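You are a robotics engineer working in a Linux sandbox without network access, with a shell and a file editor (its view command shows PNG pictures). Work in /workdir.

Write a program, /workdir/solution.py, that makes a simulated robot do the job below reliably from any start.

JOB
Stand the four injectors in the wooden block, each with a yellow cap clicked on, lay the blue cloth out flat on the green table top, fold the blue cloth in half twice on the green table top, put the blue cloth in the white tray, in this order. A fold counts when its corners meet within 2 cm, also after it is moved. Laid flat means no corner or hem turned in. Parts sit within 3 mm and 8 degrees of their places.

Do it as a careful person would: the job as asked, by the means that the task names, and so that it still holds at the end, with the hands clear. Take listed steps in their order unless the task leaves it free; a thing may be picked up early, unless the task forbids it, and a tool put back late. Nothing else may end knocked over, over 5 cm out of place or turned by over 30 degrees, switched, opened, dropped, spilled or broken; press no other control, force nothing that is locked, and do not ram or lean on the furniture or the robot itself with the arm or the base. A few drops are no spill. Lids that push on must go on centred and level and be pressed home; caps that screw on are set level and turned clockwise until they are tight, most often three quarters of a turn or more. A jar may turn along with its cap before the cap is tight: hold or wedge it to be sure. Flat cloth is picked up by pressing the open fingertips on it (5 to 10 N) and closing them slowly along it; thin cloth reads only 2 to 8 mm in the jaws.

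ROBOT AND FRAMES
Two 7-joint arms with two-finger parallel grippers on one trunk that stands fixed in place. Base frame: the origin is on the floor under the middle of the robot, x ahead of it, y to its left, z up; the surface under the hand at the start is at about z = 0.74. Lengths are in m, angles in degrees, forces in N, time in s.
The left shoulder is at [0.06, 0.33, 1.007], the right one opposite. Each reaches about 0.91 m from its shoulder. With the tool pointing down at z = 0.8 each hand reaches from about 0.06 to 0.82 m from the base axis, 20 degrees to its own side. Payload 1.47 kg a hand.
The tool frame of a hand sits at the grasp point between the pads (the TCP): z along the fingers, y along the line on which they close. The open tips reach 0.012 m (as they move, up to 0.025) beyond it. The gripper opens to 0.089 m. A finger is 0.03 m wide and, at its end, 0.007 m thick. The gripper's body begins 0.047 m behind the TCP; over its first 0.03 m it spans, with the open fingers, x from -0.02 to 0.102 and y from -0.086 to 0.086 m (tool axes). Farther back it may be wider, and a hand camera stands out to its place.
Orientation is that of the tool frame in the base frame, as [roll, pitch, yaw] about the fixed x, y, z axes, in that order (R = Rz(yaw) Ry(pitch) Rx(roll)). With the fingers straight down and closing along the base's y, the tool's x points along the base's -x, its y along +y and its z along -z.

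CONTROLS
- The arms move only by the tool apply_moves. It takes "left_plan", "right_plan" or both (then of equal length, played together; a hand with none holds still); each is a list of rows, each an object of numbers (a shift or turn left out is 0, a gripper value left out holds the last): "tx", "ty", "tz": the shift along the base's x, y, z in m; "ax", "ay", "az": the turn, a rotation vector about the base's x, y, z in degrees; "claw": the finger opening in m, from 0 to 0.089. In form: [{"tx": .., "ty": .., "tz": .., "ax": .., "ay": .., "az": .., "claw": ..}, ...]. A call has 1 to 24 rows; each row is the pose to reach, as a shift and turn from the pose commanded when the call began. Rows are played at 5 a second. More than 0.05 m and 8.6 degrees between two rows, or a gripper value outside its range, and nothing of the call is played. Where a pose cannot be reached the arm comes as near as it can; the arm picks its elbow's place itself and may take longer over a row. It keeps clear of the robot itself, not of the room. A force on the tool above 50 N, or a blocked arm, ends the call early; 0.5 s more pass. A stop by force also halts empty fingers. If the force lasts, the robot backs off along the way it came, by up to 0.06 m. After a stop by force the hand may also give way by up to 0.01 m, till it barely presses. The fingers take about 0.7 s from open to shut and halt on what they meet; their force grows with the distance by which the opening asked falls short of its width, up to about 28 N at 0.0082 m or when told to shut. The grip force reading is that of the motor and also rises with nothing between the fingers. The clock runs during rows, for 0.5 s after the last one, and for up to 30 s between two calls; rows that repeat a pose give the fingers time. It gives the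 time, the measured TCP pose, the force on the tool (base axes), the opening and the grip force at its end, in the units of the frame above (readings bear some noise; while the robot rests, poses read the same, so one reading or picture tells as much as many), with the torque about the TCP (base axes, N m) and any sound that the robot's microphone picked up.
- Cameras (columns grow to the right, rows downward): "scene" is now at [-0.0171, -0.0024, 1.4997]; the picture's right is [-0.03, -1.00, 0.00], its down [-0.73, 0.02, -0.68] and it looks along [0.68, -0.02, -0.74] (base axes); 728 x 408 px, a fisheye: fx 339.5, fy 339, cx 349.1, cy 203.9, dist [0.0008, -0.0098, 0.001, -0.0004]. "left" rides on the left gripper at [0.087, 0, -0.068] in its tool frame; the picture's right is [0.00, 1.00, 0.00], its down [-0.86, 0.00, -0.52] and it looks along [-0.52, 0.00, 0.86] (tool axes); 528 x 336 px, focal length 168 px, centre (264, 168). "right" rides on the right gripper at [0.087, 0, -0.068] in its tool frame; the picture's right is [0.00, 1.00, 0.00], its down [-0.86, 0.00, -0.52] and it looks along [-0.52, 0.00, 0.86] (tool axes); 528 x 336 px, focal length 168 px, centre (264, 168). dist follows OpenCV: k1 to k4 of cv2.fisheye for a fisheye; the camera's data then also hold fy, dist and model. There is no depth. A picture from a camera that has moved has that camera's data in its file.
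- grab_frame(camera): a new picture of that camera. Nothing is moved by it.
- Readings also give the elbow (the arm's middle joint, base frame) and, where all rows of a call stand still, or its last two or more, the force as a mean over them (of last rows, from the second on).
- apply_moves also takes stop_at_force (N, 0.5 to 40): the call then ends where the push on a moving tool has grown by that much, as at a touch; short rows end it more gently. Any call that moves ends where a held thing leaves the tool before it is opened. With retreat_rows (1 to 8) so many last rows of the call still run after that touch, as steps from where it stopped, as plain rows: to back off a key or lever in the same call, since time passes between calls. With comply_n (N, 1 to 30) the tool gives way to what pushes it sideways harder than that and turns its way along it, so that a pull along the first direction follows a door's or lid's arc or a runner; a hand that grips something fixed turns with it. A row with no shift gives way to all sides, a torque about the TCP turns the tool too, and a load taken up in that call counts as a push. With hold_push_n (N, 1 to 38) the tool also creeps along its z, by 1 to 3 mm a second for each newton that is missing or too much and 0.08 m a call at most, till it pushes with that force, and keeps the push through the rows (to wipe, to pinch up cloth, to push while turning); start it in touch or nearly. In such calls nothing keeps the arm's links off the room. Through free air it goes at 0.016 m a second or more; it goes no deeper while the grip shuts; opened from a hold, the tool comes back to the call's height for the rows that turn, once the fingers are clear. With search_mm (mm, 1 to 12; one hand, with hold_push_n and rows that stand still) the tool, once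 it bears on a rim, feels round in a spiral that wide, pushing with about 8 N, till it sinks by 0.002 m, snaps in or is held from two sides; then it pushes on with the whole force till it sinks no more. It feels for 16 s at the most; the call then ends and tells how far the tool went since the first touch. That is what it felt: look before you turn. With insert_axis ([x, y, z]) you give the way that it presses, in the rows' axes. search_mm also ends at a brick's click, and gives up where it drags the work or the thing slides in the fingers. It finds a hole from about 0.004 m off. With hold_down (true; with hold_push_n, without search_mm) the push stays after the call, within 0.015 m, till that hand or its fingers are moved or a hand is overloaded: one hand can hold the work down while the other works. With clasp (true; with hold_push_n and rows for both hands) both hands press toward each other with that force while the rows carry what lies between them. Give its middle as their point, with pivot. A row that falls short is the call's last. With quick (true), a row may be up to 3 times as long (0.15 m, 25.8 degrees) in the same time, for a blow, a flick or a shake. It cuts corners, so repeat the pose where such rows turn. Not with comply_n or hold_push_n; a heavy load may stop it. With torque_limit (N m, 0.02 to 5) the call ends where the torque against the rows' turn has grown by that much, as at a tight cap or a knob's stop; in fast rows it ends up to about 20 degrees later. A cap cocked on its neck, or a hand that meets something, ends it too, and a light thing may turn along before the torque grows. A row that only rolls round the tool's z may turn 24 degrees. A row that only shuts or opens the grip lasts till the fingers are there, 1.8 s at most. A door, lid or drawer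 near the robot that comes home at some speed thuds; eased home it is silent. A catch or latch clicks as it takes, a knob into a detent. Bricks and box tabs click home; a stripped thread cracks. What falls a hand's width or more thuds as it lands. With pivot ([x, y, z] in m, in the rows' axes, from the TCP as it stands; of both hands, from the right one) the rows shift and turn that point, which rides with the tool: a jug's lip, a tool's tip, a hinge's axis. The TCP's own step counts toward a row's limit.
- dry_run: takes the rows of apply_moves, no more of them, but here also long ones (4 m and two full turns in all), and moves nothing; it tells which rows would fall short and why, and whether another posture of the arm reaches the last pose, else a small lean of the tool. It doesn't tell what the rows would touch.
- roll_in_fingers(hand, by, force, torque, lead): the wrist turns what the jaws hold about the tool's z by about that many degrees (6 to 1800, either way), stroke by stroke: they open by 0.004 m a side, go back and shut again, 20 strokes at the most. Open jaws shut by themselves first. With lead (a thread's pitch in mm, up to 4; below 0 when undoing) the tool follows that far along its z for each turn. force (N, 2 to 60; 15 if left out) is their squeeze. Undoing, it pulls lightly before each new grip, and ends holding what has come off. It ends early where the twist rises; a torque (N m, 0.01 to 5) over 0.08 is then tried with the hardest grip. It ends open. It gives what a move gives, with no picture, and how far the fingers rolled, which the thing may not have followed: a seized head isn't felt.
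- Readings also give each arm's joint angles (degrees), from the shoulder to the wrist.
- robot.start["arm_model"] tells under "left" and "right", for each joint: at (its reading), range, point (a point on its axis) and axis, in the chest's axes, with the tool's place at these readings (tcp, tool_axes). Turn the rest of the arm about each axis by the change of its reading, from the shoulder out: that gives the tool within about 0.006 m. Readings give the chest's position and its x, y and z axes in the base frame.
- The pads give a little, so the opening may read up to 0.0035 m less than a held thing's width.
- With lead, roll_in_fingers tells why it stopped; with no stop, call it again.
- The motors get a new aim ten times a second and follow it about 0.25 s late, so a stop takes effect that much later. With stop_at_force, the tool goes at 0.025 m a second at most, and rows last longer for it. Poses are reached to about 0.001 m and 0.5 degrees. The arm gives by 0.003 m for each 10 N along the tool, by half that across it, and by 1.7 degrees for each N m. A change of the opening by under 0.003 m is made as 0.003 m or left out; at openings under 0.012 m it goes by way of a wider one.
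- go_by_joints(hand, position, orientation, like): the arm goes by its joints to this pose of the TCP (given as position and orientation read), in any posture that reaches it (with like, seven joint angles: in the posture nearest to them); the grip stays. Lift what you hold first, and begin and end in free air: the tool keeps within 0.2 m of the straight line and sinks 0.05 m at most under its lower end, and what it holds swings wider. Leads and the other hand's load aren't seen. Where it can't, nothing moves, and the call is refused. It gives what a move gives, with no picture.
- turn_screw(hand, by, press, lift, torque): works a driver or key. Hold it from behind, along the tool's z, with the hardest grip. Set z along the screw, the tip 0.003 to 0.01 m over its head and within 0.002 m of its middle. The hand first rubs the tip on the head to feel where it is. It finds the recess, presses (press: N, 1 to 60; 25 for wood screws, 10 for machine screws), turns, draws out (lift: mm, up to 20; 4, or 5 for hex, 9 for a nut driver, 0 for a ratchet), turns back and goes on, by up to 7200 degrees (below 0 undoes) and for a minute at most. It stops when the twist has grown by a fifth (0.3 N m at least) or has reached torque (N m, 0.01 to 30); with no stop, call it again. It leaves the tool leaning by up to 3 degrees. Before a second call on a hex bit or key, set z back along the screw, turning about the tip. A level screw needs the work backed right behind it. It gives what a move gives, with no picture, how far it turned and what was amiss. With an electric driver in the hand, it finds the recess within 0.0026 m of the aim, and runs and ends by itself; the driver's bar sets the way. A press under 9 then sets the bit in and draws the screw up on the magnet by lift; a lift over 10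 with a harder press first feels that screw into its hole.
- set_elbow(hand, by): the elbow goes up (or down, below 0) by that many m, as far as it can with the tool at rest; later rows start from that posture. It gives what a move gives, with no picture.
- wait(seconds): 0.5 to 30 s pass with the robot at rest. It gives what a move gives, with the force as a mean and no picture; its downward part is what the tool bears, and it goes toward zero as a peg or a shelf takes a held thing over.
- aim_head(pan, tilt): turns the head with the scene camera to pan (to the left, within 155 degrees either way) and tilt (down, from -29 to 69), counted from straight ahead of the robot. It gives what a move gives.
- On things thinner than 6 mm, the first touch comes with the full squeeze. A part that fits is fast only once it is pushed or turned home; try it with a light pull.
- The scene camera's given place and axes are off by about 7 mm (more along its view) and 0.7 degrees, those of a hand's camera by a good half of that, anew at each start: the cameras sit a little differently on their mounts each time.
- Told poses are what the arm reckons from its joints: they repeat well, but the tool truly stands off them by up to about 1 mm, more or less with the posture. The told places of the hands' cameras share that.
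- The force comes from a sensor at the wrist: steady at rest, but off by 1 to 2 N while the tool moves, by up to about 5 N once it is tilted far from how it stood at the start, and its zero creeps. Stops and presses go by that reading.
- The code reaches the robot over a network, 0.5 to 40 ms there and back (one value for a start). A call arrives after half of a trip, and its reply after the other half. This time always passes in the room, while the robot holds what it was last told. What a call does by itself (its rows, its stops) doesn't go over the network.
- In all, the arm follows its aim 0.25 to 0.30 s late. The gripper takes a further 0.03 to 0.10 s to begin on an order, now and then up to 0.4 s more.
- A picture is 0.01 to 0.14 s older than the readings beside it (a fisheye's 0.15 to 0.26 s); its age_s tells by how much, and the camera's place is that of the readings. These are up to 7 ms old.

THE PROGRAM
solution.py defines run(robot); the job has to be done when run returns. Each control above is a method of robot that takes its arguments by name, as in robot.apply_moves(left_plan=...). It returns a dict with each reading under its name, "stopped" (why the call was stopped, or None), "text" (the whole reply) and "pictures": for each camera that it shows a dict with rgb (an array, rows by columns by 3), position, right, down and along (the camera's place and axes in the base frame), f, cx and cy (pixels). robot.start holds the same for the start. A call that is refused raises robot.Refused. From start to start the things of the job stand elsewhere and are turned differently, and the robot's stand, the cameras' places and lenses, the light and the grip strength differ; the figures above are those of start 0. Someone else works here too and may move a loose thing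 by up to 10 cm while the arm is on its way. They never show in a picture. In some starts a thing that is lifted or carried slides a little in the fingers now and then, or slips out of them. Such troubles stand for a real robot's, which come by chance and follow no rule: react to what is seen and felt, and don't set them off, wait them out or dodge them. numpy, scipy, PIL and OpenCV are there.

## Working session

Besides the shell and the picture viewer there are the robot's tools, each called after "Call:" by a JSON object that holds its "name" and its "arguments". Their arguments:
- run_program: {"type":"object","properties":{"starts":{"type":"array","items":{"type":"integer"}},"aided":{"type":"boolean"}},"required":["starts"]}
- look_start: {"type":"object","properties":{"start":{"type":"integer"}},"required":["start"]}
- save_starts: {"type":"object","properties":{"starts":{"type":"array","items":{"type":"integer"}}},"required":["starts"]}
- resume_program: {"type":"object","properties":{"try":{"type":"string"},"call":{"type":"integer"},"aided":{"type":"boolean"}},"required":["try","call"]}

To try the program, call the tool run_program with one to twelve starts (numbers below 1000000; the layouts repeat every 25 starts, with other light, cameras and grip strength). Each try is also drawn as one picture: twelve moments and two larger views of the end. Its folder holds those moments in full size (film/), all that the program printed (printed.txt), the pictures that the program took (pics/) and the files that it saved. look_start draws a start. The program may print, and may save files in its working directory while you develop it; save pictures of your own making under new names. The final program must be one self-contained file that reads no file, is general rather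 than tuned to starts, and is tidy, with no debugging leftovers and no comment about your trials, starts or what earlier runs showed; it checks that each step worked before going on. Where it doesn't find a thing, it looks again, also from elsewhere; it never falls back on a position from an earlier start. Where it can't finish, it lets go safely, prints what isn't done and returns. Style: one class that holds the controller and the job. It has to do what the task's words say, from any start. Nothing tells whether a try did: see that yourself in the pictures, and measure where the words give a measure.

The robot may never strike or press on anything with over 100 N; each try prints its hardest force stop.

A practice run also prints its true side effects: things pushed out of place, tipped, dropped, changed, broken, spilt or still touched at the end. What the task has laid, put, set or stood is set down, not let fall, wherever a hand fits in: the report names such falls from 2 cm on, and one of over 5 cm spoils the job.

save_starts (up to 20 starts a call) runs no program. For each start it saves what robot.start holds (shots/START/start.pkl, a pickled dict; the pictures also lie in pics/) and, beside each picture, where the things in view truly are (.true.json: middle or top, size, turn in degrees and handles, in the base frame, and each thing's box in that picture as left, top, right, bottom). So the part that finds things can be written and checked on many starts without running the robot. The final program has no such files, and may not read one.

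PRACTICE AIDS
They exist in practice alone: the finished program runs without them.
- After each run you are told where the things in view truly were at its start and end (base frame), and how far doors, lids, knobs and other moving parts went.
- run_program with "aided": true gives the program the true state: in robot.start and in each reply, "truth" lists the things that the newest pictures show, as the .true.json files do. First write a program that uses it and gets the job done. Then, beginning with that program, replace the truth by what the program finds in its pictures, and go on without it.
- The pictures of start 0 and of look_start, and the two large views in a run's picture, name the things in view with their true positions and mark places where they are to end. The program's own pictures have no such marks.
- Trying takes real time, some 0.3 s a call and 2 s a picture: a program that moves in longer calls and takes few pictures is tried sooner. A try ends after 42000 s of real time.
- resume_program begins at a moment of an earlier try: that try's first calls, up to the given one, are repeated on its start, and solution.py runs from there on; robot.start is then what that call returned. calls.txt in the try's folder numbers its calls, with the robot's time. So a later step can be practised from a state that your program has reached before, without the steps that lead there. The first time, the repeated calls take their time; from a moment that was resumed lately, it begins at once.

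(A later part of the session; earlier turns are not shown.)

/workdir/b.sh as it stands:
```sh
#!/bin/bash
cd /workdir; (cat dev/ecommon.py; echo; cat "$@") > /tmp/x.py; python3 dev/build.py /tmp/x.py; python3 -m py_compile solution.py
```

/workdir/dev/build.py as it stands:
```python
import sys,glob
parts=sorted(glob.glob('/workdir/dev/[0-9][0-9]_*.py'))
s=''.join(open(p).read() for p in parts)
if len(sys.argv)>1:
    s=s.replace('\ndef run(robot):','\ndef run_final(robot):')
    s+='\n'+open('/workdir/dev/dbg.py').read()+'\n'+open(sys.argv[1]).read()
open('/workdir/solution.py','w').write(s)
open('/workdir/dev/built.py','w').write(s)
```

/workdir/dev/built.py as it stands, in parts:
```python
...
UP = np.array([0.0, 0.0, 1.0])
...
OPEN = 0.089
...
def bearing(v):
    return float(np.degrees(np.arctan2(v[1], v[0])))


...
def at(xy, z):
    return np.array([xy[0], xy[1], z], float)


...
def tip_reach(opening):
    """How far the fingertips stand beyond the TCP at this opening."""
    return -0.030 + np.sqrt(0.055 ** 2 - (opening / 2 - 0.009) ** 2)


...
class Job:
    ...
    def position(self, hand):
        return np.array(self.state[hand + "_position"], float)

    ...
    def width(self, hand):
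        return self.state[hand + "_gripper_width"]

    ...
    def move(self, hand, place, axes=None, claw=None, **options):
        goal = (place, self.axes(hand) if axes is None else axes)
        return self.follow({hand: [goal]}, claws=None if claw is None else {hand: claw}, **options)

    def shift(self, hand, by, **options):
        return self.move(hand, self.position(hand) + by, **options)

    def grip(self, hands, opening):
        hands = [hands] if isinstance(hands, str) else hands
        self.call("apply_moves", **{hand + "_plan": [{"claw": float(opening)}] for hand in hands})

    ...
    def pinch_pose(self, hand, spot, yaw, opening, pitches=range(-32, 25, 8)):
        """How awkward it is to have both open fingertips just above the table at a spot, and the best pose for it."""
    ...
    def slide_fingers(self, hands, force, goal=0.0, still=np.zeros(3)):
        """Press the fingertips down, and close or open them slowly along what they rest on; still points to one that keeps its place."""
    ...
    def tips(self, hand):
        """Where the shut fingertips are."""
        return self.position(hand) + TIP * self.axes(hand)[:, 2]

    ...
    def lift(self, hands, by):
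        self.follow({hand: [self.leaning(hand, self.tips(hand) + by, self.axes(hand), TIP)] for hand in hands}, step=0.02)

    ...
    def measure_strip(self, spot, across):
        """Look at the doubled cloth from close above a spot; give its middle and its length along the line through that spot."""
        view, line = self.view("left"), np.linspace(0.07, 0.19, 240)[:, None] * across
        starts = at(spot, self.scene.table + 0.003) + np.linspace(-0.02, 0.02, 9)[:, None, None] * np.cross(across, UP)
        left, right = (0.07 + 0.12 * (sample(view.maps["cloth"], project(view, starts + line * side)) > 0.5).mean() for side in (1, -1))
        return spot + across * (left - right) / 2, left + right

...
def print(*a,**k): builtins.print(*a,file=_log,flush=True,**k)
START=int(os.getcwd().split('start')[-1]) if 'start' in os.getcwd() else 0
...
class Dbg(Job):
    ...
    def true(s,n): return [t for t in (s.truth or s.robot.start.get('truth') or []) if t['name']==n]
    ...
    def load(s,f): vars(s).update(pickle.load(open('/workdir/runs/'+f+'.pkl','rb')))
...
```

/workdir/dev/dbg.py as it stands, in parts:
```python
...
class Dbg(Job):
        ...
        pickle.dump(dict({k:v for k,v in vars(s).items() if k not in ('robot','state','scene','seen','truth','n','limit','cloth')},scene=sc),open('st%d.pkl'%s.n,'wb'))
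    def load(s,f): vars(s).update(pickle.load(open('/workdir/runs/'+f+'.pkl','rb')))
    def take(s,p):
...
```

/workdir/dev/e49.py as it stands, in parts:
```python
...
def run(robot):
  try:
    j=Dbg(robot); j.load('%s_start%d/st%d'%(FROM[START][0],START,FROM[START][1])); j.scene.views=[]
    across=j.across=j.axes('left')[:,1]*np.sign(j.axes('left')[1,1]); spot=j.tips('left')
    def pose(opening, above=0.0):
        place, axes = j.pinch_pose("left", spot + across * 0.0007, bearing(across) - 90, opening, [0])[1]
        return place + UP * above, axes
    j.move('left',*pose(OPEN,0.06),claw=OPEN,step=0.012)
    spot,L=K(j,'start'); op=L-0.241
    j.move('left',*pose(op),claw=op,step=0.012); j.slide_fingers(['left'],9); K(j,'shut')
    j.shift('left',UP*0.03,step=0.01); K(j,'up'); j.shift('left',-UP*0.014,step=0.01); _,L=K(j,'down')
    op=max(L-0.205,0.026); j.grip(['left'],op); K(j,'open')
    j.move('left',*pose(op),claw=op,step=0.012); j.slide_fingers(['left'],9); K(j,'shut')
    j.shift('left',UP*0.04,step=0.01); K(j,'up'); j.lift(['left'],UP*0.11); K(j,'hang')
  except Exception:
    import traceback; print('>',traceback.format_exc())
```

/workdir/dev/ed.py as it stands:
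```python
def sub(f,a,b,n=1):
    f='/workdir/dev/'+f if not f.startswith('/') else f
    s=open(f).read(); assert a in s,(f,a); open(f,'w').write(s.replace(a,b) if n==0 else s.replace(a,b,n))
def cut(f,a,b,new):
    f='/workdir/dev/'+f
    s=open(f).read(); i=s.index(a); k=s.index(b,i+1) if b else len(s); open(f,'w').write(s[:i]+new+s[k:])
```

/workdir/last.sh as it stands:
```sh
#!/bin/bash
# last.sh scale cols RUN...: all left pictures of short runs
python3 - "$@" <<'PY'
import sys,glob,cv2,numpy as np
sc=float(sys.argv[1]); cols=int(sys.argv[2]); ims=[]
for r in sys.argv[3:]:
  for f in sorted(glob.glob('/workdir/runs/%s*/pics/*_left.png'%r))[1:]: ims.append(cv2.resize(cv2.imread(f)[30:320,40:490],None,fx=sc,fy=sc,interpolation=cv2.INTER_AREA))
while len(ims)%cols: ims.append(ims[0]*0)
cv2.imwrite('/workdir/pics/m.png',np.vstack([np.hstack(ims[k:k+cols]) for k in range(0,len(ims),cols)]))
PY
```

```bash
cd /workdir && sed -i "s|    def load(s,f): vars(s).update(pickle.load(open('/workdir/runs/'+f+'.pkl','rb')))|    def load(s,f): vars(s).update(pickle.load(open('/workdir/runs/'+f+'.pkl','rb'))); s.until=1e99|" dev/dbg.py && ./b.sh dev/e49.py; sed -n 110,228p dev/10_motion.py
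```

```text
    def between(self, poses, step, turn):
        """The poses along a path, no farther apart than a step and a turn."""
        return poses[:1] + [pose for start, end in zip(poses, poses[1:])
                            for pose in self.leg(start, end, self.steps(start, end, step, turn))]

    def pose(self, hand):
        return self.position(hand), self.axes(hand)

    def follow(self, paths, step=0.04, claws=None, **options):
        """Lead the hands together through their waypoints, each a pose or a place; tell whether they got there."""
        while True:
            ends, tracks = {hand: self.pose(hand) for hand in paths}, {hand: [] for hand in paths}
            for points in zip(*paths.values()):
                starts = ends
                ends = {hand: (np.asarray(point[0], float), point[1]) if isinstance(point, tuple)
                        else (np.asarray(point, float), starts[hand][1]) for hand, point in zip(paths, points)}
                count = max(self.steps(starts[hand], ends[hand], step, 7.5) for hand in paths)
                for hand in paths:
                    tracks[hand] += self.leg(starts[hand], ends[hand], count)
            plans = {}
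            for hand, track in tracks.items():
                place, axes = self.pose(hand)
                rows = [dict(zip(("tx", "ty", "tz", "ax", "ay", "az"), map(float, np.r_[
                    goal - place, Rotation.from_matrix(turned @ axes.T).as_rotvec(degrees=True)]))) for goal, turned in track[:22]]
                if claws and hand in claws:
                    rows = [dict(row, claw=float(claws[hand])) for row in rows]
                plans[hand + "_plan"] = rows + rows[-1:] * (2 if len(track) <= 22 else 0)
            if self.call("apply_moves", **plans, **options)["stopped"]:
                return False
            missed = max(np.linalg.norm(self.position(hand) - track[:22][-1][0]) for hand, track in tracks.items())
            paths = {hand: track[22:] for hand, track in tracks.items()}
            if missed > 0.04 or not any(paths.values()):
                return missed < 0.005

    def move(self, hand, place, axes=None, claw=None, **options):
        goal = (place, self.axes(hand) if axes is None else axes)
        return self.follow({hand: [goal]}, claws=None if claw is None else {hand: claw}, **options)

    def shift(self, hand, by, **options):
        return self.move(hand, self.position(hand) + by, **options)

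    def grip(self, hands, opening):
        hands = [hands] if isinstance(hands, str) else hands
        self.call("apply_moves", **{hand + "_plan": [{"claw": float(opening)}] for hand in hands})

    def swing(self, hand, place, axes):
        """Go by the joints, through free air, to a pose in the plain posture; tell whether the arm could."""
        joints = self.posture(hand, np.asarray(place, float), axes)
        try:
            if joints is not None:
                self.call("go_by_joints", hand=hand, position=[float(v) for v in place], like=[float(v) for v in joints],
                          orientation=[float(v) for v in Rotation.from_matrix(axes).as_euler("xyz", degrees=True)])
        except self.robot.Refused:
            if DEBUG: print('  swing refused')
            return False
        return joints is not None

    def raise_elbow(self, hand):
        """The elbow sags outward as the arm works, which costs reach; put it back on top."""
        if abs(np.prod(np.sin(np.radians(self.joints(hand)[1:3])))) > 0.35:
            self.call("set_elbow", hand=hand, by=0.3)

    def wound_up(self, hand):
        """Whether the shoulder and the upper arm have turned far against each other, as they do little by little."""
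        return abs(self.joints(hand)[0] + SIDE[hand] * self.azimuth(hand, self.position(hand))) > 90

    def route(self, room, body, poses, low):
        """A path raised to pass over all that lies below it: on one level, or low, with the lie of the land."""
        steps = self.between(poses, 0.012, 7.0)
        places, heights = np.array([place for place, _ in steps]), np.zeros(len(steps))
        ends = places[[0, -1], 2]
        points = placed(body, [(at(place, 0), axes) for place, axes in steps])
        for level in np.arange(ends.min() + 0.25, ends.min() - 0.001, -0.01):
            unknown = heights == 0
            if unknown.any():
                heights[unknown] = np.where(clearance(room, points[unknown] + UP * level) < 0.012, level + 0.01, 0)
        heights = ndimage.maximum_filter1d(np.maximum(heights, ends.min()), 3)
        if not low:
            return [(at(place, max(place[2], heights.max())), axes) for place, axes in poses]
        heights[[0, -1]] = np.maximum(heights[[0, -1]], ends)
        order = np.arange(len(steps))
        heights = (heights - 0.012 * np.abs(order[:, None] - order)).max(axis=1)
        return [(at(place, height), axes) for (place, axes), height in zip(steps, heights)]

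    def travel(self, hand, goal, opening=None, held=None):
        """Take a hand to a pose by a way that is clear and easy on the arm; what it holds goes low and slowly."""
        start, room = self.pose(hand), obstacles(self.scene, *([held.thing] if held else []))
        widths = np.linspace(self.width(hand), self.width(hand) if opening is None else opening, 3)
        body = np.vstack([gripper_points(width) for width in set(widths.round(3))] + ([held.skin] if held else []))
        middle, options = (start[0] + goal[0]) / 2, []
        for twist in (None, 0, 60, -60, 110, -110):
            midway = [] if twist is None else [self.leaning(hand, middle, attitude(self.azimuth(hand, middle) + twist))]
            way = self.route(room, body, [start, *midway, goal], held)
            options.append((self.path_strain(hand, [start, *way, goal]), way))
            if options[-1][0] < 1.05:
                break
        worst, way = min(options, key=lambda option: option[0])
        tight = clearance(room, placed(body, [start, goal])) < 0.012
        if tight[0]:
            self.move(hand, *way[0], step=0.015, stop_at_force=4.5 if held else 15)
            if held and self.state["stopped"]:
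                if DEBUG: print('  caught', self.state["stopped"], self.force(hand))
                self.move(hand, *start, step=0.015)
                return False
        self.raise_elbow(hand)
        high = max(goal[0][2], self.scene.table + 0.24)
        awkward = worst > 0.2 + max(1.4, *(strain(self.posture(hand, *end)) for end in (start, goal)))
        if awkward or self.wound_up(hand) and not held:
            self.move(hand, *self.leaning(hand, at(start[0], max(start[0][2], high)), start[1]))
            if self.swing(hand, *self.leaning(hand, at(goal[0], high), goal[1])):
                way = way[-1:]
            elif awkward:
                return False
        way = way if held else [pose for pose in way for _ in range(2)]
        arrived = self.follow({hand: way + ([] if tight[1] else [goal])}, step=0.018 if held else 0.04,
                              claws=None if opening is None else {hand: opening})
        self.raise_elbow(hand)
        return self.move(hand, *goal, step=0.015, stop_at_force=8) if arrived and tight[1] else arrived
```

Call:
{"name": "resume_program", "arguments": {"try": "115_start251", "call": 202, "aided": true}}

```text
start 251: the program ran to its end; ended at 447 s after 28 calls; force stops 0; side effects: wiper is still touched; picture: runs/119_start251/film.png
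truly, at the start (base frame, m): tested injector middle [0.57, 0.344, 0.802], turned -90.0 degrees; tested injector middle [0.57, 0.298, 0.802], turned -90.0 degrees; tested injector middle [0.57, 0.252, 0.802], turned -90.0 degrees; tested injector middle [0.57, 0.206, 0.802], turned -90.0 degrees; yellow dust cap middle [0.528, 0.278, 0.759], turned -95.0 degrees; yellow dust cap middle [0.529, 0.33, 0.759], turned 143.0 degrees; yellow dust cap middle [0.407, 0.355, 0.759], turned 63.0 degrees; blue cloth middle [0.413, -0.366, 0.757], its own corners [[0.519, -0.292, 0.741], [0.479, -0.402, 0.741], [0.343, -0.378, 0.741], [0.331, -0.284, 0.741]], 29% lying open; green table top top [0.67, 0.09, 0.74], turned -90.0 degrees; cloth tray top [0.74, 0.275, 0.744], turned -90.0 degrees; carrying block middle [0.472, 0.275, 0.777], turned -90.0 degrees; injector board middle [0.48, 0.275, 0.77], turned -90.0 degrees; orange t-shirt middle [0.463, 0.555, 0.783], its own corners (two of the hem, then the upper outer ends) [[0.344, 0.555, 0.749], [0.502, 0.571, 0.745], [0.364, 0.44, 0.756], [0.385, 0.636, 0.749]], the middle of its top edge [0.591, 0.484, 0.746], 14% lying open; laundry tray middle [0.47, 0.547, 0.762], turned -90.0 degrees
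truly, at the end (base frame, m): tested injector middle [0.57, 0.344, 0.802], turned -90.0 degrees; tested injector middle [0.57, 0.298, 0.802], turned -90.0 degrees; tested injector middle [0.57, 0.252, 0.802], turned -90.0 degrees; tested injector middle [0.57, 0.206, 0.802], turned -90.0 degrees; blue cloth middle [0.445, -0.076, 0.846], its own corners [[0.376, -0.078, 0.783], [0.373, -0.092, 0.792], [0.374, -0.067, 0.764], [0.384, -0.087, 0.752]], 6% lying open; green table top top [0.67, 0.09, 0.74], turned -90.0 degrees; cloth tray top [0.74, 0.275, 0.744], turned -90.0 degrees; red peg middle [0.685, -0.255, 0.746], turned -4.0 degrees; yellow peg middle [0.685, -0.305, 0.746], turned 5.0 degrees; carrying block middle [0.472, 0.275, 0.777], turned -90.0 degrees; injector board middle [0.48, 0.275, 0.77], turned -90.0 degrees; peg tin middle [0.795, -0.275, 0.755], turned 0.0 degrees
```

```bash
cd /workdir; ./last.sh 0.6 4 119; cat runs/119_start251/log.txt
```

```text
> start  (-65,-149,1) (-65,-146,5) (-67,140,12) (-72,143,1) w88.9 z 64.5 L292 asym -4.2 0.76
> shut   (-64,-131,1) (-64,-127,5) (-84,110,8) (-77,127,1) w10.9 z 2.1 L260 asym 1.3 0.769
> up     (-71,-121,1) (-70,-116,4) (-80,114,12) (-76,130,1) w6.6 z 25.8 L257 asym 12.3 0.784
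> down   (-70,-122,1) (-70,-118,5) (-80,113,12) (-76,129,1) w6.3 z 12.0 L256 asym 10.7 0.781
> open   (-70,-123,1) (-70,-119,5) (-80,114,12) (-76,130,1) w51.1 z 14.2 L257 asym 10.7 0.776
> shut   (-65,-100,1) (-65,-95,5) (-78,107,11) (-73,120,1) w5.3 z 2.0 L221 asym 25.0 0.788
> up     (-65,-86,1) (-65,-82,5) (-78,97,12) (-74,110,1) w4.9 z 35.6 L199 asym 28.6 0.82
> hang   (-62,-3,43) (-65,-16,52) (-64,9,24) (-54,-11,12) w4.9 z 145.8 L140 asym -0.3 0.928
```

View /workdir/pics/m.png

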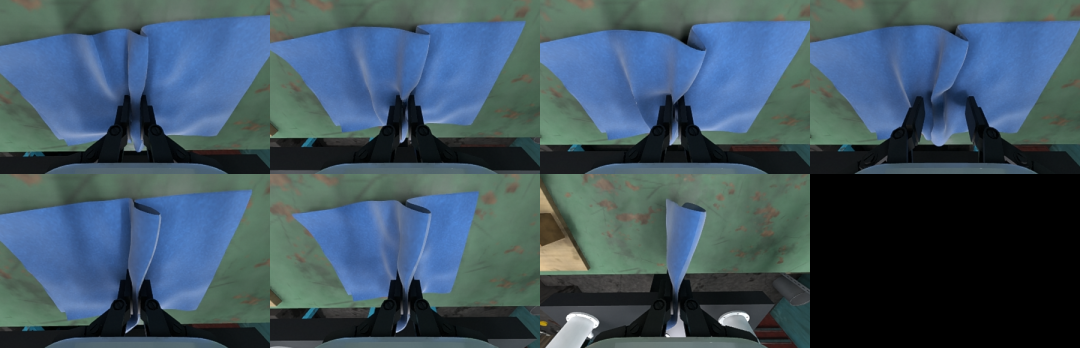

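```bash
cd /workdir && cat > /tmp/g.py <<'E'
import sys,glob,cv2,numpy as np,re
rows=[]
for d in sys.argv[1:]:
    d=glob.glob('/workdir/runs/'+d+'*')[0]
    g=[int(l.split()[0]) for l in open(d+'/calls.txt') if l.split()[-1]=='grab_frame']
    fs=sorted(glob.glob(d+'/pics/*.png'),key=lambda f:int(f.split('/')[-1].split('_')[0]))[3:]; g=g[-len(fs):]
    n=[int(l.split()[0][1:]) for l in open(d+'/log.txt') if ' loop ' in l][0]
    ims=[f for k,f in zip(g,fs) if n-23<=k<=n]
    print(d,n,len(g),len(fs),[k for k in g if n-23<=k<=n])
E
python3 /tmp/g.py 115_start250 115_start251; ls runs/115_start250/pics | wc -l; ls runs/115_start250/pics | tail -40 | tr '\n' ' '; grep -c grab_frame runs/115_start250/calls.txt; cat runs/115_start251/pics/258_left.json
```

```text
/workdir/runs/115_start250 452 87 87 [432, 439, 446, 452]
/workdir/runs/115_start251 206 47 47 [186, 193, 200, 206]
180
514_left.json 514_left.png 517_left.json 517_left.png 519_left.json 519_left.png 522_left.json 522_left.png 524_left.json 524_left.png 528_left.json 528_left.png 538_right.json 538_right.png 541_right.json 541_right.png 545_left.json 545_left.png 548_left.json 548_left.png 551_left.json 551_left.png 554_left.json 554_left.png 568_left.json 568_left.png 572_left.json 572_left.png 575_left.json 575_left.png 578_left.json 578_left.png 586_left.json 586_left.png 590_left.json 590_left.png 593_left.json 593_left.png 596_left.json 596_left.png 87
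{"position": [0.5658, 0.051, 0.8145], "right": [0.0031, -0.7135, 0.7007], "down": [-0.8553, 0.3612, 0.3714], "along": [-0.518, -0.6005, -0.6091], "f": 167.5, "cx": 264.0, "cy": 168.0, "age_s": 0.104}
```

```bash
cd /workdir && cat > dev/g.py <<'E'
import sys,glob,cv2,numpy as np,re
rows=[]
for d in sys.argv[1:]:
    d=glob.glob('/workdir/runs/'+d+'*')[0]
    g=[int(l.split()[0]) for l in open(d+'/calls.txt') if l.split()[-1]=='grab_frame']
    fs=sorted(glob.glob(d+'/pics/*.png'),key=lambda f:int(f.split('/')[-1].split('_')[0]))[3:]; g=g[-len(fs):]
    n=[int(l.split()[0][1:]) for l in open(d+'/log.txt') if ' loop ' in l][0]
    ims=[cv2.imread(f) for k,f in zip(g,fs) if n-23<=k<=n][-4:]
    ims=[cv2.resize(i[20:250,60:470],None,fx=0.75,fy=0.75,interpolation=cv2.INTER_AREA) for i in ims]
    ims=[np.clip(i*(200/np.percentile(i,95)),0,255).astype(np.uint8) for i in ims]
    r=np.hstack(ims); cv2.putText(r,d[-3:],(2,12),0,0.45,(0,255,255),1); rows.append(r)
cv2.imwrite('/workdir/pics/m.png',np.vstack(rows))
E
python3 dev/g.py 115_start{251,255,262,252,256,257,263}
```

```text
(no output)
```

View /workdir/pics/m.png

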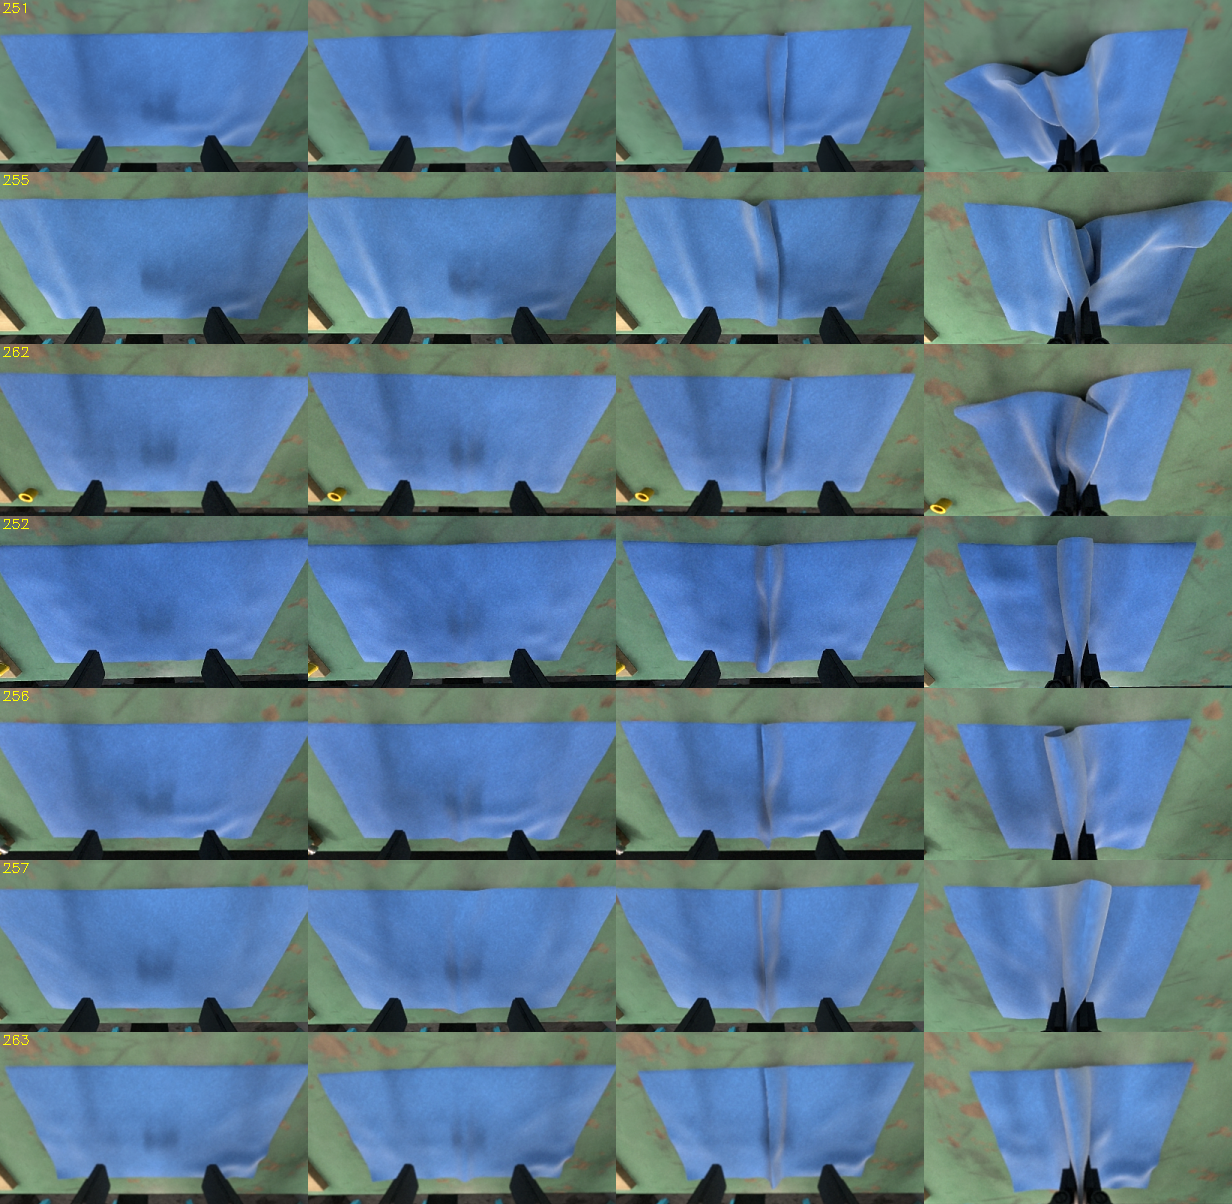

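```bash
cd /workdir && cat > dev/e50.py <<'E'
FROM=eval(open('/workdir/q.txt').read())
def K(j,tag):
    m,L=j.measure_strip(j.tips('left'),j.across); t=j.true('blue cloth'); k=np.array(t[0]['own_corners']); ref=at(j.tips('left'),.74)
    print('> %-6s'%(tag),*['(%d,%d,%d)'%tuple(((p-ref)*1000).round()) for p in k],'w%.1f'%(j.width('left')*1000),'z',round((j.position('left')[2]-tip_reach(j.width('left'))-.74)*1000,1),'L%.0f asym %.1f'%(L*1000,2000*(m-j.tips('left'))@j.across),t[0]['top_z'])
    return m,L
def run(robot):
  try:
    j=Dbg(robot); j.load('%s_start%d/st%d'%(FROM[START][0],START,FROM[START][1])); j.scene.views=[]
    across=j.across=j.axes('left')[:,1]*np.sign(j.axes('left')[1,1]); spot=j.tips('left'); ahead=np.cross(across,UP)
    def pose(opening, above=0.0):
        place, axes = j.pinch_pose("left", spot + across * 0.0007, bearing(across) - 90, opening, [0])[1]
        return place + UP * above, axes
    j.move('left',*pose(OPEN,0.06),claw=OPEN,step=0.012)
    for dx,goal in PLAN:
        spot=spot+ahead*dx; j.move('left',*pose(OPEN,0.06),claw=OPEN)
        spot,L=K(j,'start'); op=np.clip(L-0.205,0.03,OPEN)
        j.move('left',*pose(op),claw=op,step=0.012); j.slide_fingers(['left'],9,goal); K(j,'shut')
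        if goal:
            j.move("left", *pose(j.width("left"), 0.006), claw=min(j.width("left") + 0.006, OPEN), step=0.01); j.move("left", *pose(OPEN, 0.06), claw=OPEN, step=0.012)
    j.shift('left',UP*0.04,step=0.01); K(j,'up'); j.lift(['left'],UP*0.11); K(j,'hang')
  except Exception:
    import traceback; print('>',traceback.format_exc())
E
echo "PLAN=[(0.055,0.018),(-0.055,0)]" > /tmp/p.py; ./b.sh dev/e50.py /tmp/p.py
```

```text
(no output)
```

Call:
{"name": "resume_program", "arguments": {"try": "115_start251", "call": 202, "aided": true}}

```text
start 251: the program ran to its end; ended at 448 s after 25 calls; force stops 0; side effects: wiper is still touched; picture: runs/120_start251/film.png
truly, at the start (base frame, m): tested injector middle [0.57, 0.344, 0.802], turned -90.0 degrees; tested injector middle [0.57, 0.298, 0.802], turned -90.0 degrees; tested injector middle [0.57, 0.252, 0.802], turned -90.0 degrees; tested injector middle [0.57, 0.206, 0.802], turned -90.0 degrees; yellow dust cap middle [0.528, 0.278, 0.759], turned -95.0 degrees; yellow dust cap middle [0.529, 0.33, 0.759], turned 143.0 degrees; yellow dust cap middle [0.407, 0.355, 0.759], turned 63.0 degrees; blue cloth middle [0.413, -0.366, 0.757], its own corners [[0.519, -0.292, 0.741], [0.479, -0.402, 0.741], [0.343, -0.378, 0.741], [0.331, -0.284, 0.741]], 29% lying open; green table top top [0.67, 0.09, 0.74], turned -90.0 degrees; cloth tray top [0.74, 0.275, 0.744], turned -90.0 degrees; carrying block middle [0.472, 0.275, 0.777], turned -90.0 degrees; injector board middle [0.48, 0.275, 0.77], turned -90.0 degrees; orange t-shirt middle [0.463, 0.555, 0.783], its own corners (two of the hem, then the upper outer ends) [[0.344, 0.555, 0.749], [0.502, 0.571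, 0.745], [0.364, 0.44, 0.756], [0.385, 0.636, 0.749]], the middle of its top edge [0.591, 0.484, 0.746], 14% lying open; laundry tray middle [0.47, 0.547, 0.762], turned -90.0 degrees
truly, at the end (base frame, m): tested injector middle [0.57, 0.344, 0.802], turned -90.0 degrees; tested injector middle [0.57, 0.298, 0.802], turned -90.0 degrees; tested injector middle [0.57, 0.252, 0.802], turned -90.0 degrees; tested injector middle [0.57, 0.206, 0.802], turned -90.0 degrees; blue cloth middle [0.446, -0.076, 0.846], its own corners [[0.367, -0.08, 0.773], [0.372, -0.099, 0.778], [0.402, -0.058, 0.771], [0.412, -0.06, 0.754]], 9% lying open; green table top top [0.67, 0.09, 0.74], turned -90.0 degrees; cloth tray top [0.74, 0.275, 0.744], turned -90.0 degrees; red peg middle [0.685, -0.255, 0.746], turned -4.0 degrees; yellow peg middle [0.685, -0.305, 0.746], turned 5.0 degrees; carrying block middle [0.472, 0.275, 0.777], turned -90.0 degrees; injector board middle [0.48, 0.275, 0.77], turned -90.0 degrees; peg tin middle [0.795, -0.275, 0.755], turned 0.0 degrees
```

```bash
cd /workdir && echo "PLAN=[(0.022,0)]" > /tmp/p.py; ./b.sh dev/e50.py /tmp/p.py
```

```text
(no output)
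```

Call:
{"name": "resume_program", "arguments": {"try": "115_start251", "call": 202, "aided": true}}

```text
start 251: the program ran to its end; ended at 431 s after 15 calls; force stops 0; side effects: wiper is still touched; picture: runs/121_start251/film.png
truly, at the start (base frame, m): tested injector middle [0.57, 0.344, 0.802], turned -90.0 degrees; tested injector middle [0.57, 0.298, 0.802], turned -90.0 degrees; tested injector middle [0.57, 0.252, 0.802], turned -90.0 degrees; tested injector middle [0.57, 0.206, 0.802], turned -90.0 degrees; yellow dust cap middle [0.528, 0.278, 0.759], turned -95.0 degrees; yellow dust cap middle [0.529, 0.33, 0.759], turned 143.0 degrees; yellow dust cap middle [0.407, 0.355, 0.759], turned 63.0 degrees; blue cloth middle [0.413, -0.366, 0.757], its own corners [[0.519, -0.292, 0.741], [0.479, -0.402, 0.741], [0.343, -0.378, 0.741], [0.331, -0.284, 0.741]], 29% lying open; green table top top [0.67, 0.09, 0.74], turned -90.0 degrees; cloth tray top [0.74, 0.275, 0.744], turned -90.0 degrees; carrying block middle [0.472, 0.275, 0.777], turned -90.0 degrees; injector board middle [0.48, 0.275, 0.77], turned -90.0 degrees; orange t-shirt middle [0.463, 0.555, 0.783], its own corners (two of the hem, then the upper outer ends) [[0.344, 0.555, 0.749], [0.502, 0.571, 0.745], [0.364, 0.44, 0.756], [0.385, 0.636, 0.749]], the middle of its top edge [0.591, 0.484, 0.746], 14% lying open; laundry tray middle [0.47, 0.547, 0.762], turned -90.0 degrees
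truly, at the end (base frame, m): tested injector middle [0.57, 0.344, 0.802], turned -90.0 degrees; tested injector middle [0.57, 0.298, 0.802], turned -90.0 degrees; tested injector middle [0.57, 0.252, 0.802], turned -90.0 degrees; tested injector middle [0.57, 0.206, 0.802], turned -90.0 degrees; yellow dust cap middle [0.407, 0.355, 0.759], turned 63.0 degrees; blue cloth middle [0.448, -0.073, 0.837], its own corners [[0.381, -0.078, 0.767], [0.381, -0.093, 0.775], [0.372, -0.056, 0.767], [0.392, -0.046, 0.741]], 7% lying open; green table top top [0.67, 0.09, 0.74], turned -90.0 degrees; cloth tray top [0.74, 0.275, 0.744], turned -90.0 degrees; red peg middle [0.685, -0.255, 0.746], turned -4.0 degrees; yellow peg middle [0.685, -0.305, 0.746], turned 5.0 degrees; carrying block middle [0.472, 0.275, 0.777], turned -90.0 degrees; injector board middle [0.48, 0.275, 0.77], turned -90.0 degrees; peg tin middle [0.795, -0.275, 0.755], turned 0.0 degrees
```

```bash
cd /workdir; ./last.sh 0.6 5 120 121; cat runs/12[01]_start251/log.txt
```

```text
> start  (-120,-148,1) (-120,-145,5) (-122,141,12) (-127,145,1) w88.9 z 68.6 L292 asym 1.1 0.76
> shut   (-97,-135,1) (-97,-131,5) (-105,121,9) (-107,124,1) w16.4 z 1.9 L219 asym -3.8 0.773
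> start  (-41,-141,1) (-41,-138,5) (-52,123,11) (-56,127,1) w88.9 z 68.9 L253 asym -9.2 0.773
> shut   (-43,-117,1) (-44,-111,6) (-58,107,12) (-62,118,1) w3.8 z 2.2 L224 asym 11.0 0.786
> up     (-41,-112,1) (-41,-105,4) (-59,100,12) (-60,111,1) w3.8 z 35.5 L210 asym 11.2 0.819
> hang   (-71,-3,33) (-66,-22,38) (-36,19,31) (-26,17,14) w3.8 z 145.7 L158 asym -18.4 0.929
> start  (-87,-148,1) (-87,-145,5) (-89,141,12) (-94,145,1) w88.9 z 68.2 L293 asym -1.1 0.76
> shut   (-80,-118,1) (-80,-114,5) (-101,76,15) (-94,115,1) w3.5 z 2.4 L228 asym 5.2 0.779
> up     (-83,-104,1) (-83,-101,4) (-106,88,13) (-96,127,1) w3.5 z 35.8 L227 asym 28.1 0.812
> hang   (-79,-4,27) (-79,-19,35) (-88,19,27) (-68,29,1) w3.5 z 146.0 L140 asym 0.0 0.922
```

View /workdir/pics/m.png

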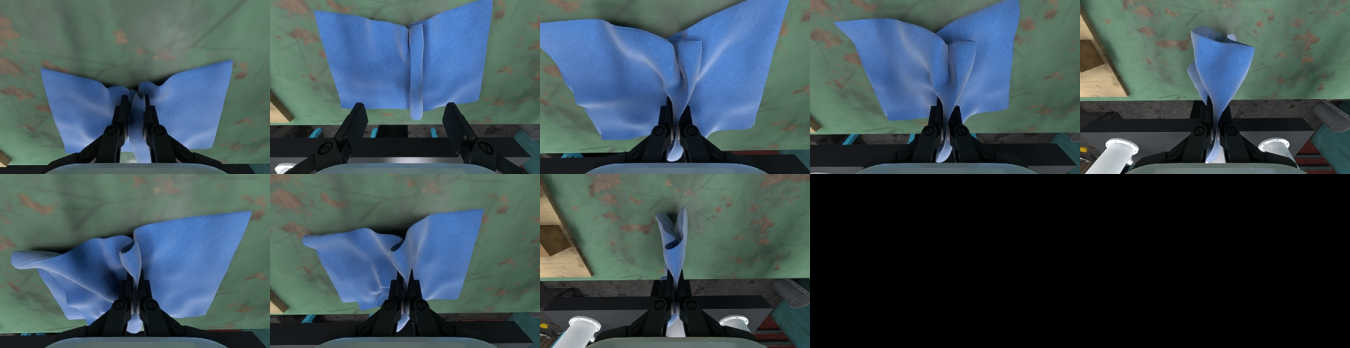

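```bash
cd /workdir && python3 - <<'E'
s=open('dev/e49.py').read()
a=s.index("    spot,L=K(j,'start')"); b=s.index("  except Exception")
s=s[:a]+'''    spot,L=K(j,'start'); op=L-0.241
    j.move('left',*pose(op),claw=op,step=0.012); j.slide_fingers(['left'],9,0.022); K(j,'near')
    j.move('left',*pose(0.0,-0.003),step=0.01); j.grip(['left'],0.0); K(j,'shut')
    j.shift('left',UP*0.028,step=0.01); K(j,'up'); j.shift('left',-UP*0.014,step=0.01); spot,L=K(j,'down')
    op=max(L-0.205,0.026); j.grip(['left'],op); spot,L=K(j,'open')
    j.move('left',*pose(op),claw=op,step=0.012); j.slide_fingers(['left'],9); K(j,'shut')
    j.shift('left',UP*0.04,step=0.01); K(j,'up'); j.lift(['left'],UP*0.11); K(j,'hang')
'''+s[b:]
open('dev/e49.py','w').write(s)
E
./b.sh dev/e49.py
```

```text
(no output)
```

Call:
{"name": "resume_program", "arguments": {"try": "115_start251", "call": 202, "aided": true}}

```text
start 251: the program ran to its end; ended at 446 s after 32 calls; force stops 0; side effects: wiper is still touched; picture: runs/122_start251/film.png
truly, at the start (base frame, m): tested injector middle [0.57, 0.344, 0.802], turned -90.0 degrees; tested injector middle [0.57, 0.298, 0.802], turned -90.0 degrees; tested injector middle [0.57, 0.252, 0.802], turned -90.0 degrees; tested injector middle [0.57, 0.206, 0.802], turned -90.0 degrees; yellow dust cap middle [0.528, 0.278, 0.759], turned -95.0 degrees; yellow dust cap middle [0.529, 0.33, 0.759], turned 143.0 degrees; yellow dust cap middle [0.407, 0.355, 0.759], turned 63.0 degrees; blue cloth middle [0.413, -0.366, 0.757], its own corners [[0.519, -0.292, 0.741], [0.479, -0.402, 0.741], [0.343, -0.378, 0.741], [0.331, -0.284, 0.741]], 29% lying open; green table top top [0.67, 0.09, 0.74], turned -90.0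 degrees; cloth tray top [0.74, 0.275, 0.744], turned -90.0 degrees; carrying block middle [0.472, 0.275, 0.777], turned -90.0 degrees; injector board middle [0.48, 0.275, 0.77], turned -90.0 degrees; orange t-shirt middle [0.463, 0.555, 0.783], its own corners (two of the hem, then the upper outer ends) [[0.344, 0.555, 0.749], [0.502, 0.571, 0.745], [0.364, 0.44, 0.756], [0.385, 0.636, 0.749]], the middle of its top edge [0.591, 0.484, 0.746], 14% lying open; laundry tray middle [0.47, 0.547, 0.762], turned -90.0 degrees
truly, at the end (base frame, m): tested injector middle [0.57, 0.344, 0.802], turned -90.0 degrees; tested injector middle [0.57, 0.298, 0.802], turned -90.0 degrees; tested injector middle [0.57, 0.252, 0.802], turned -90.0 degrees; tested injector middle [0.57, 0.206, 0.802], turned -90.0 degrees; blue cloth middle [0.442, -0.062, 0.847], its own corners [[0.371, -0.065, 0.772], [0.375, -0.082, 0.779], [0.365, -0.047, 0.78], [0.367, -0.061, 0.773]], 7% lying open; green table top top [0.67, 0.09, 0.74], turned -90.0 degrees; cloth tray top [0.74, 0.275, 0.744], turned -90.0 degrees; red peg middle [0.685, -0.255, 0.746], turned -4.0 degrees; carrying block middle [0.472, 0.275, 0.777], turned -90.0 degrees; injector board middle [0.48, 0.275, 0.77], turned -90.0 degrees; yellow peg middle [0.685, -0.305, 0.746], turned 5.0 degrees; peg tin middle [0.795, -0.275, 0.755], turned 0.0 degrees
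```

```bash
cd /workdir; ./last.sh 0.7 4 122; cat runs/122_start251/log.txt
```

```text
> start  (-65,-149,1) (-65,-146,5) (-67,140,12) (-72,144,1) w88.9 z 64.7 L293 asym -3.9 0.76
> near   (-64,-134,1) (-63,-130,5) (-69,125,11) (-73,129,1) w19.9 z 2.1 L265 asym -0.2 0.773
> shut   (-59,-132,1) (-59,-129,5) (-70,128,11) (-73,132,1) w7.3 z 5.1 L262 asym 5.5 0.771
> up     (-63,-116,1) (-62,-111,4) (-67,132,12) (-71,134,1) w3.5 z 27.5 L248 asym 23.4 0.794
> down   (-62,-117,1) (-60,-112,4) (-67,132,10) (-70,134,1) w3.5 z 13.8 L251 asym 22.1 0.784
> open   (-62,-119,1) (-61,-114,5) (-67,133,12) (-71,135,1) w45.8 z 14.9 L252 asym 21.6 0.778
> shut   (-64,-111,1) (-63,-105,6) (-69,105,12) (-73,107,1) w3.8 z 2.3 L224 asym 4.7 0.788
> up     (-64,-103,1) (-63,-97,5) (-67,94,12) (-71,96,1) w3.8 z 35.5 L201 asym -3.0 0.821
> hang   (-64,-4,32) (-60,-21,39) (-70,14,40) (-68,0,33) w3.8 z 145.9 L140 asym -0.2 0.931
```

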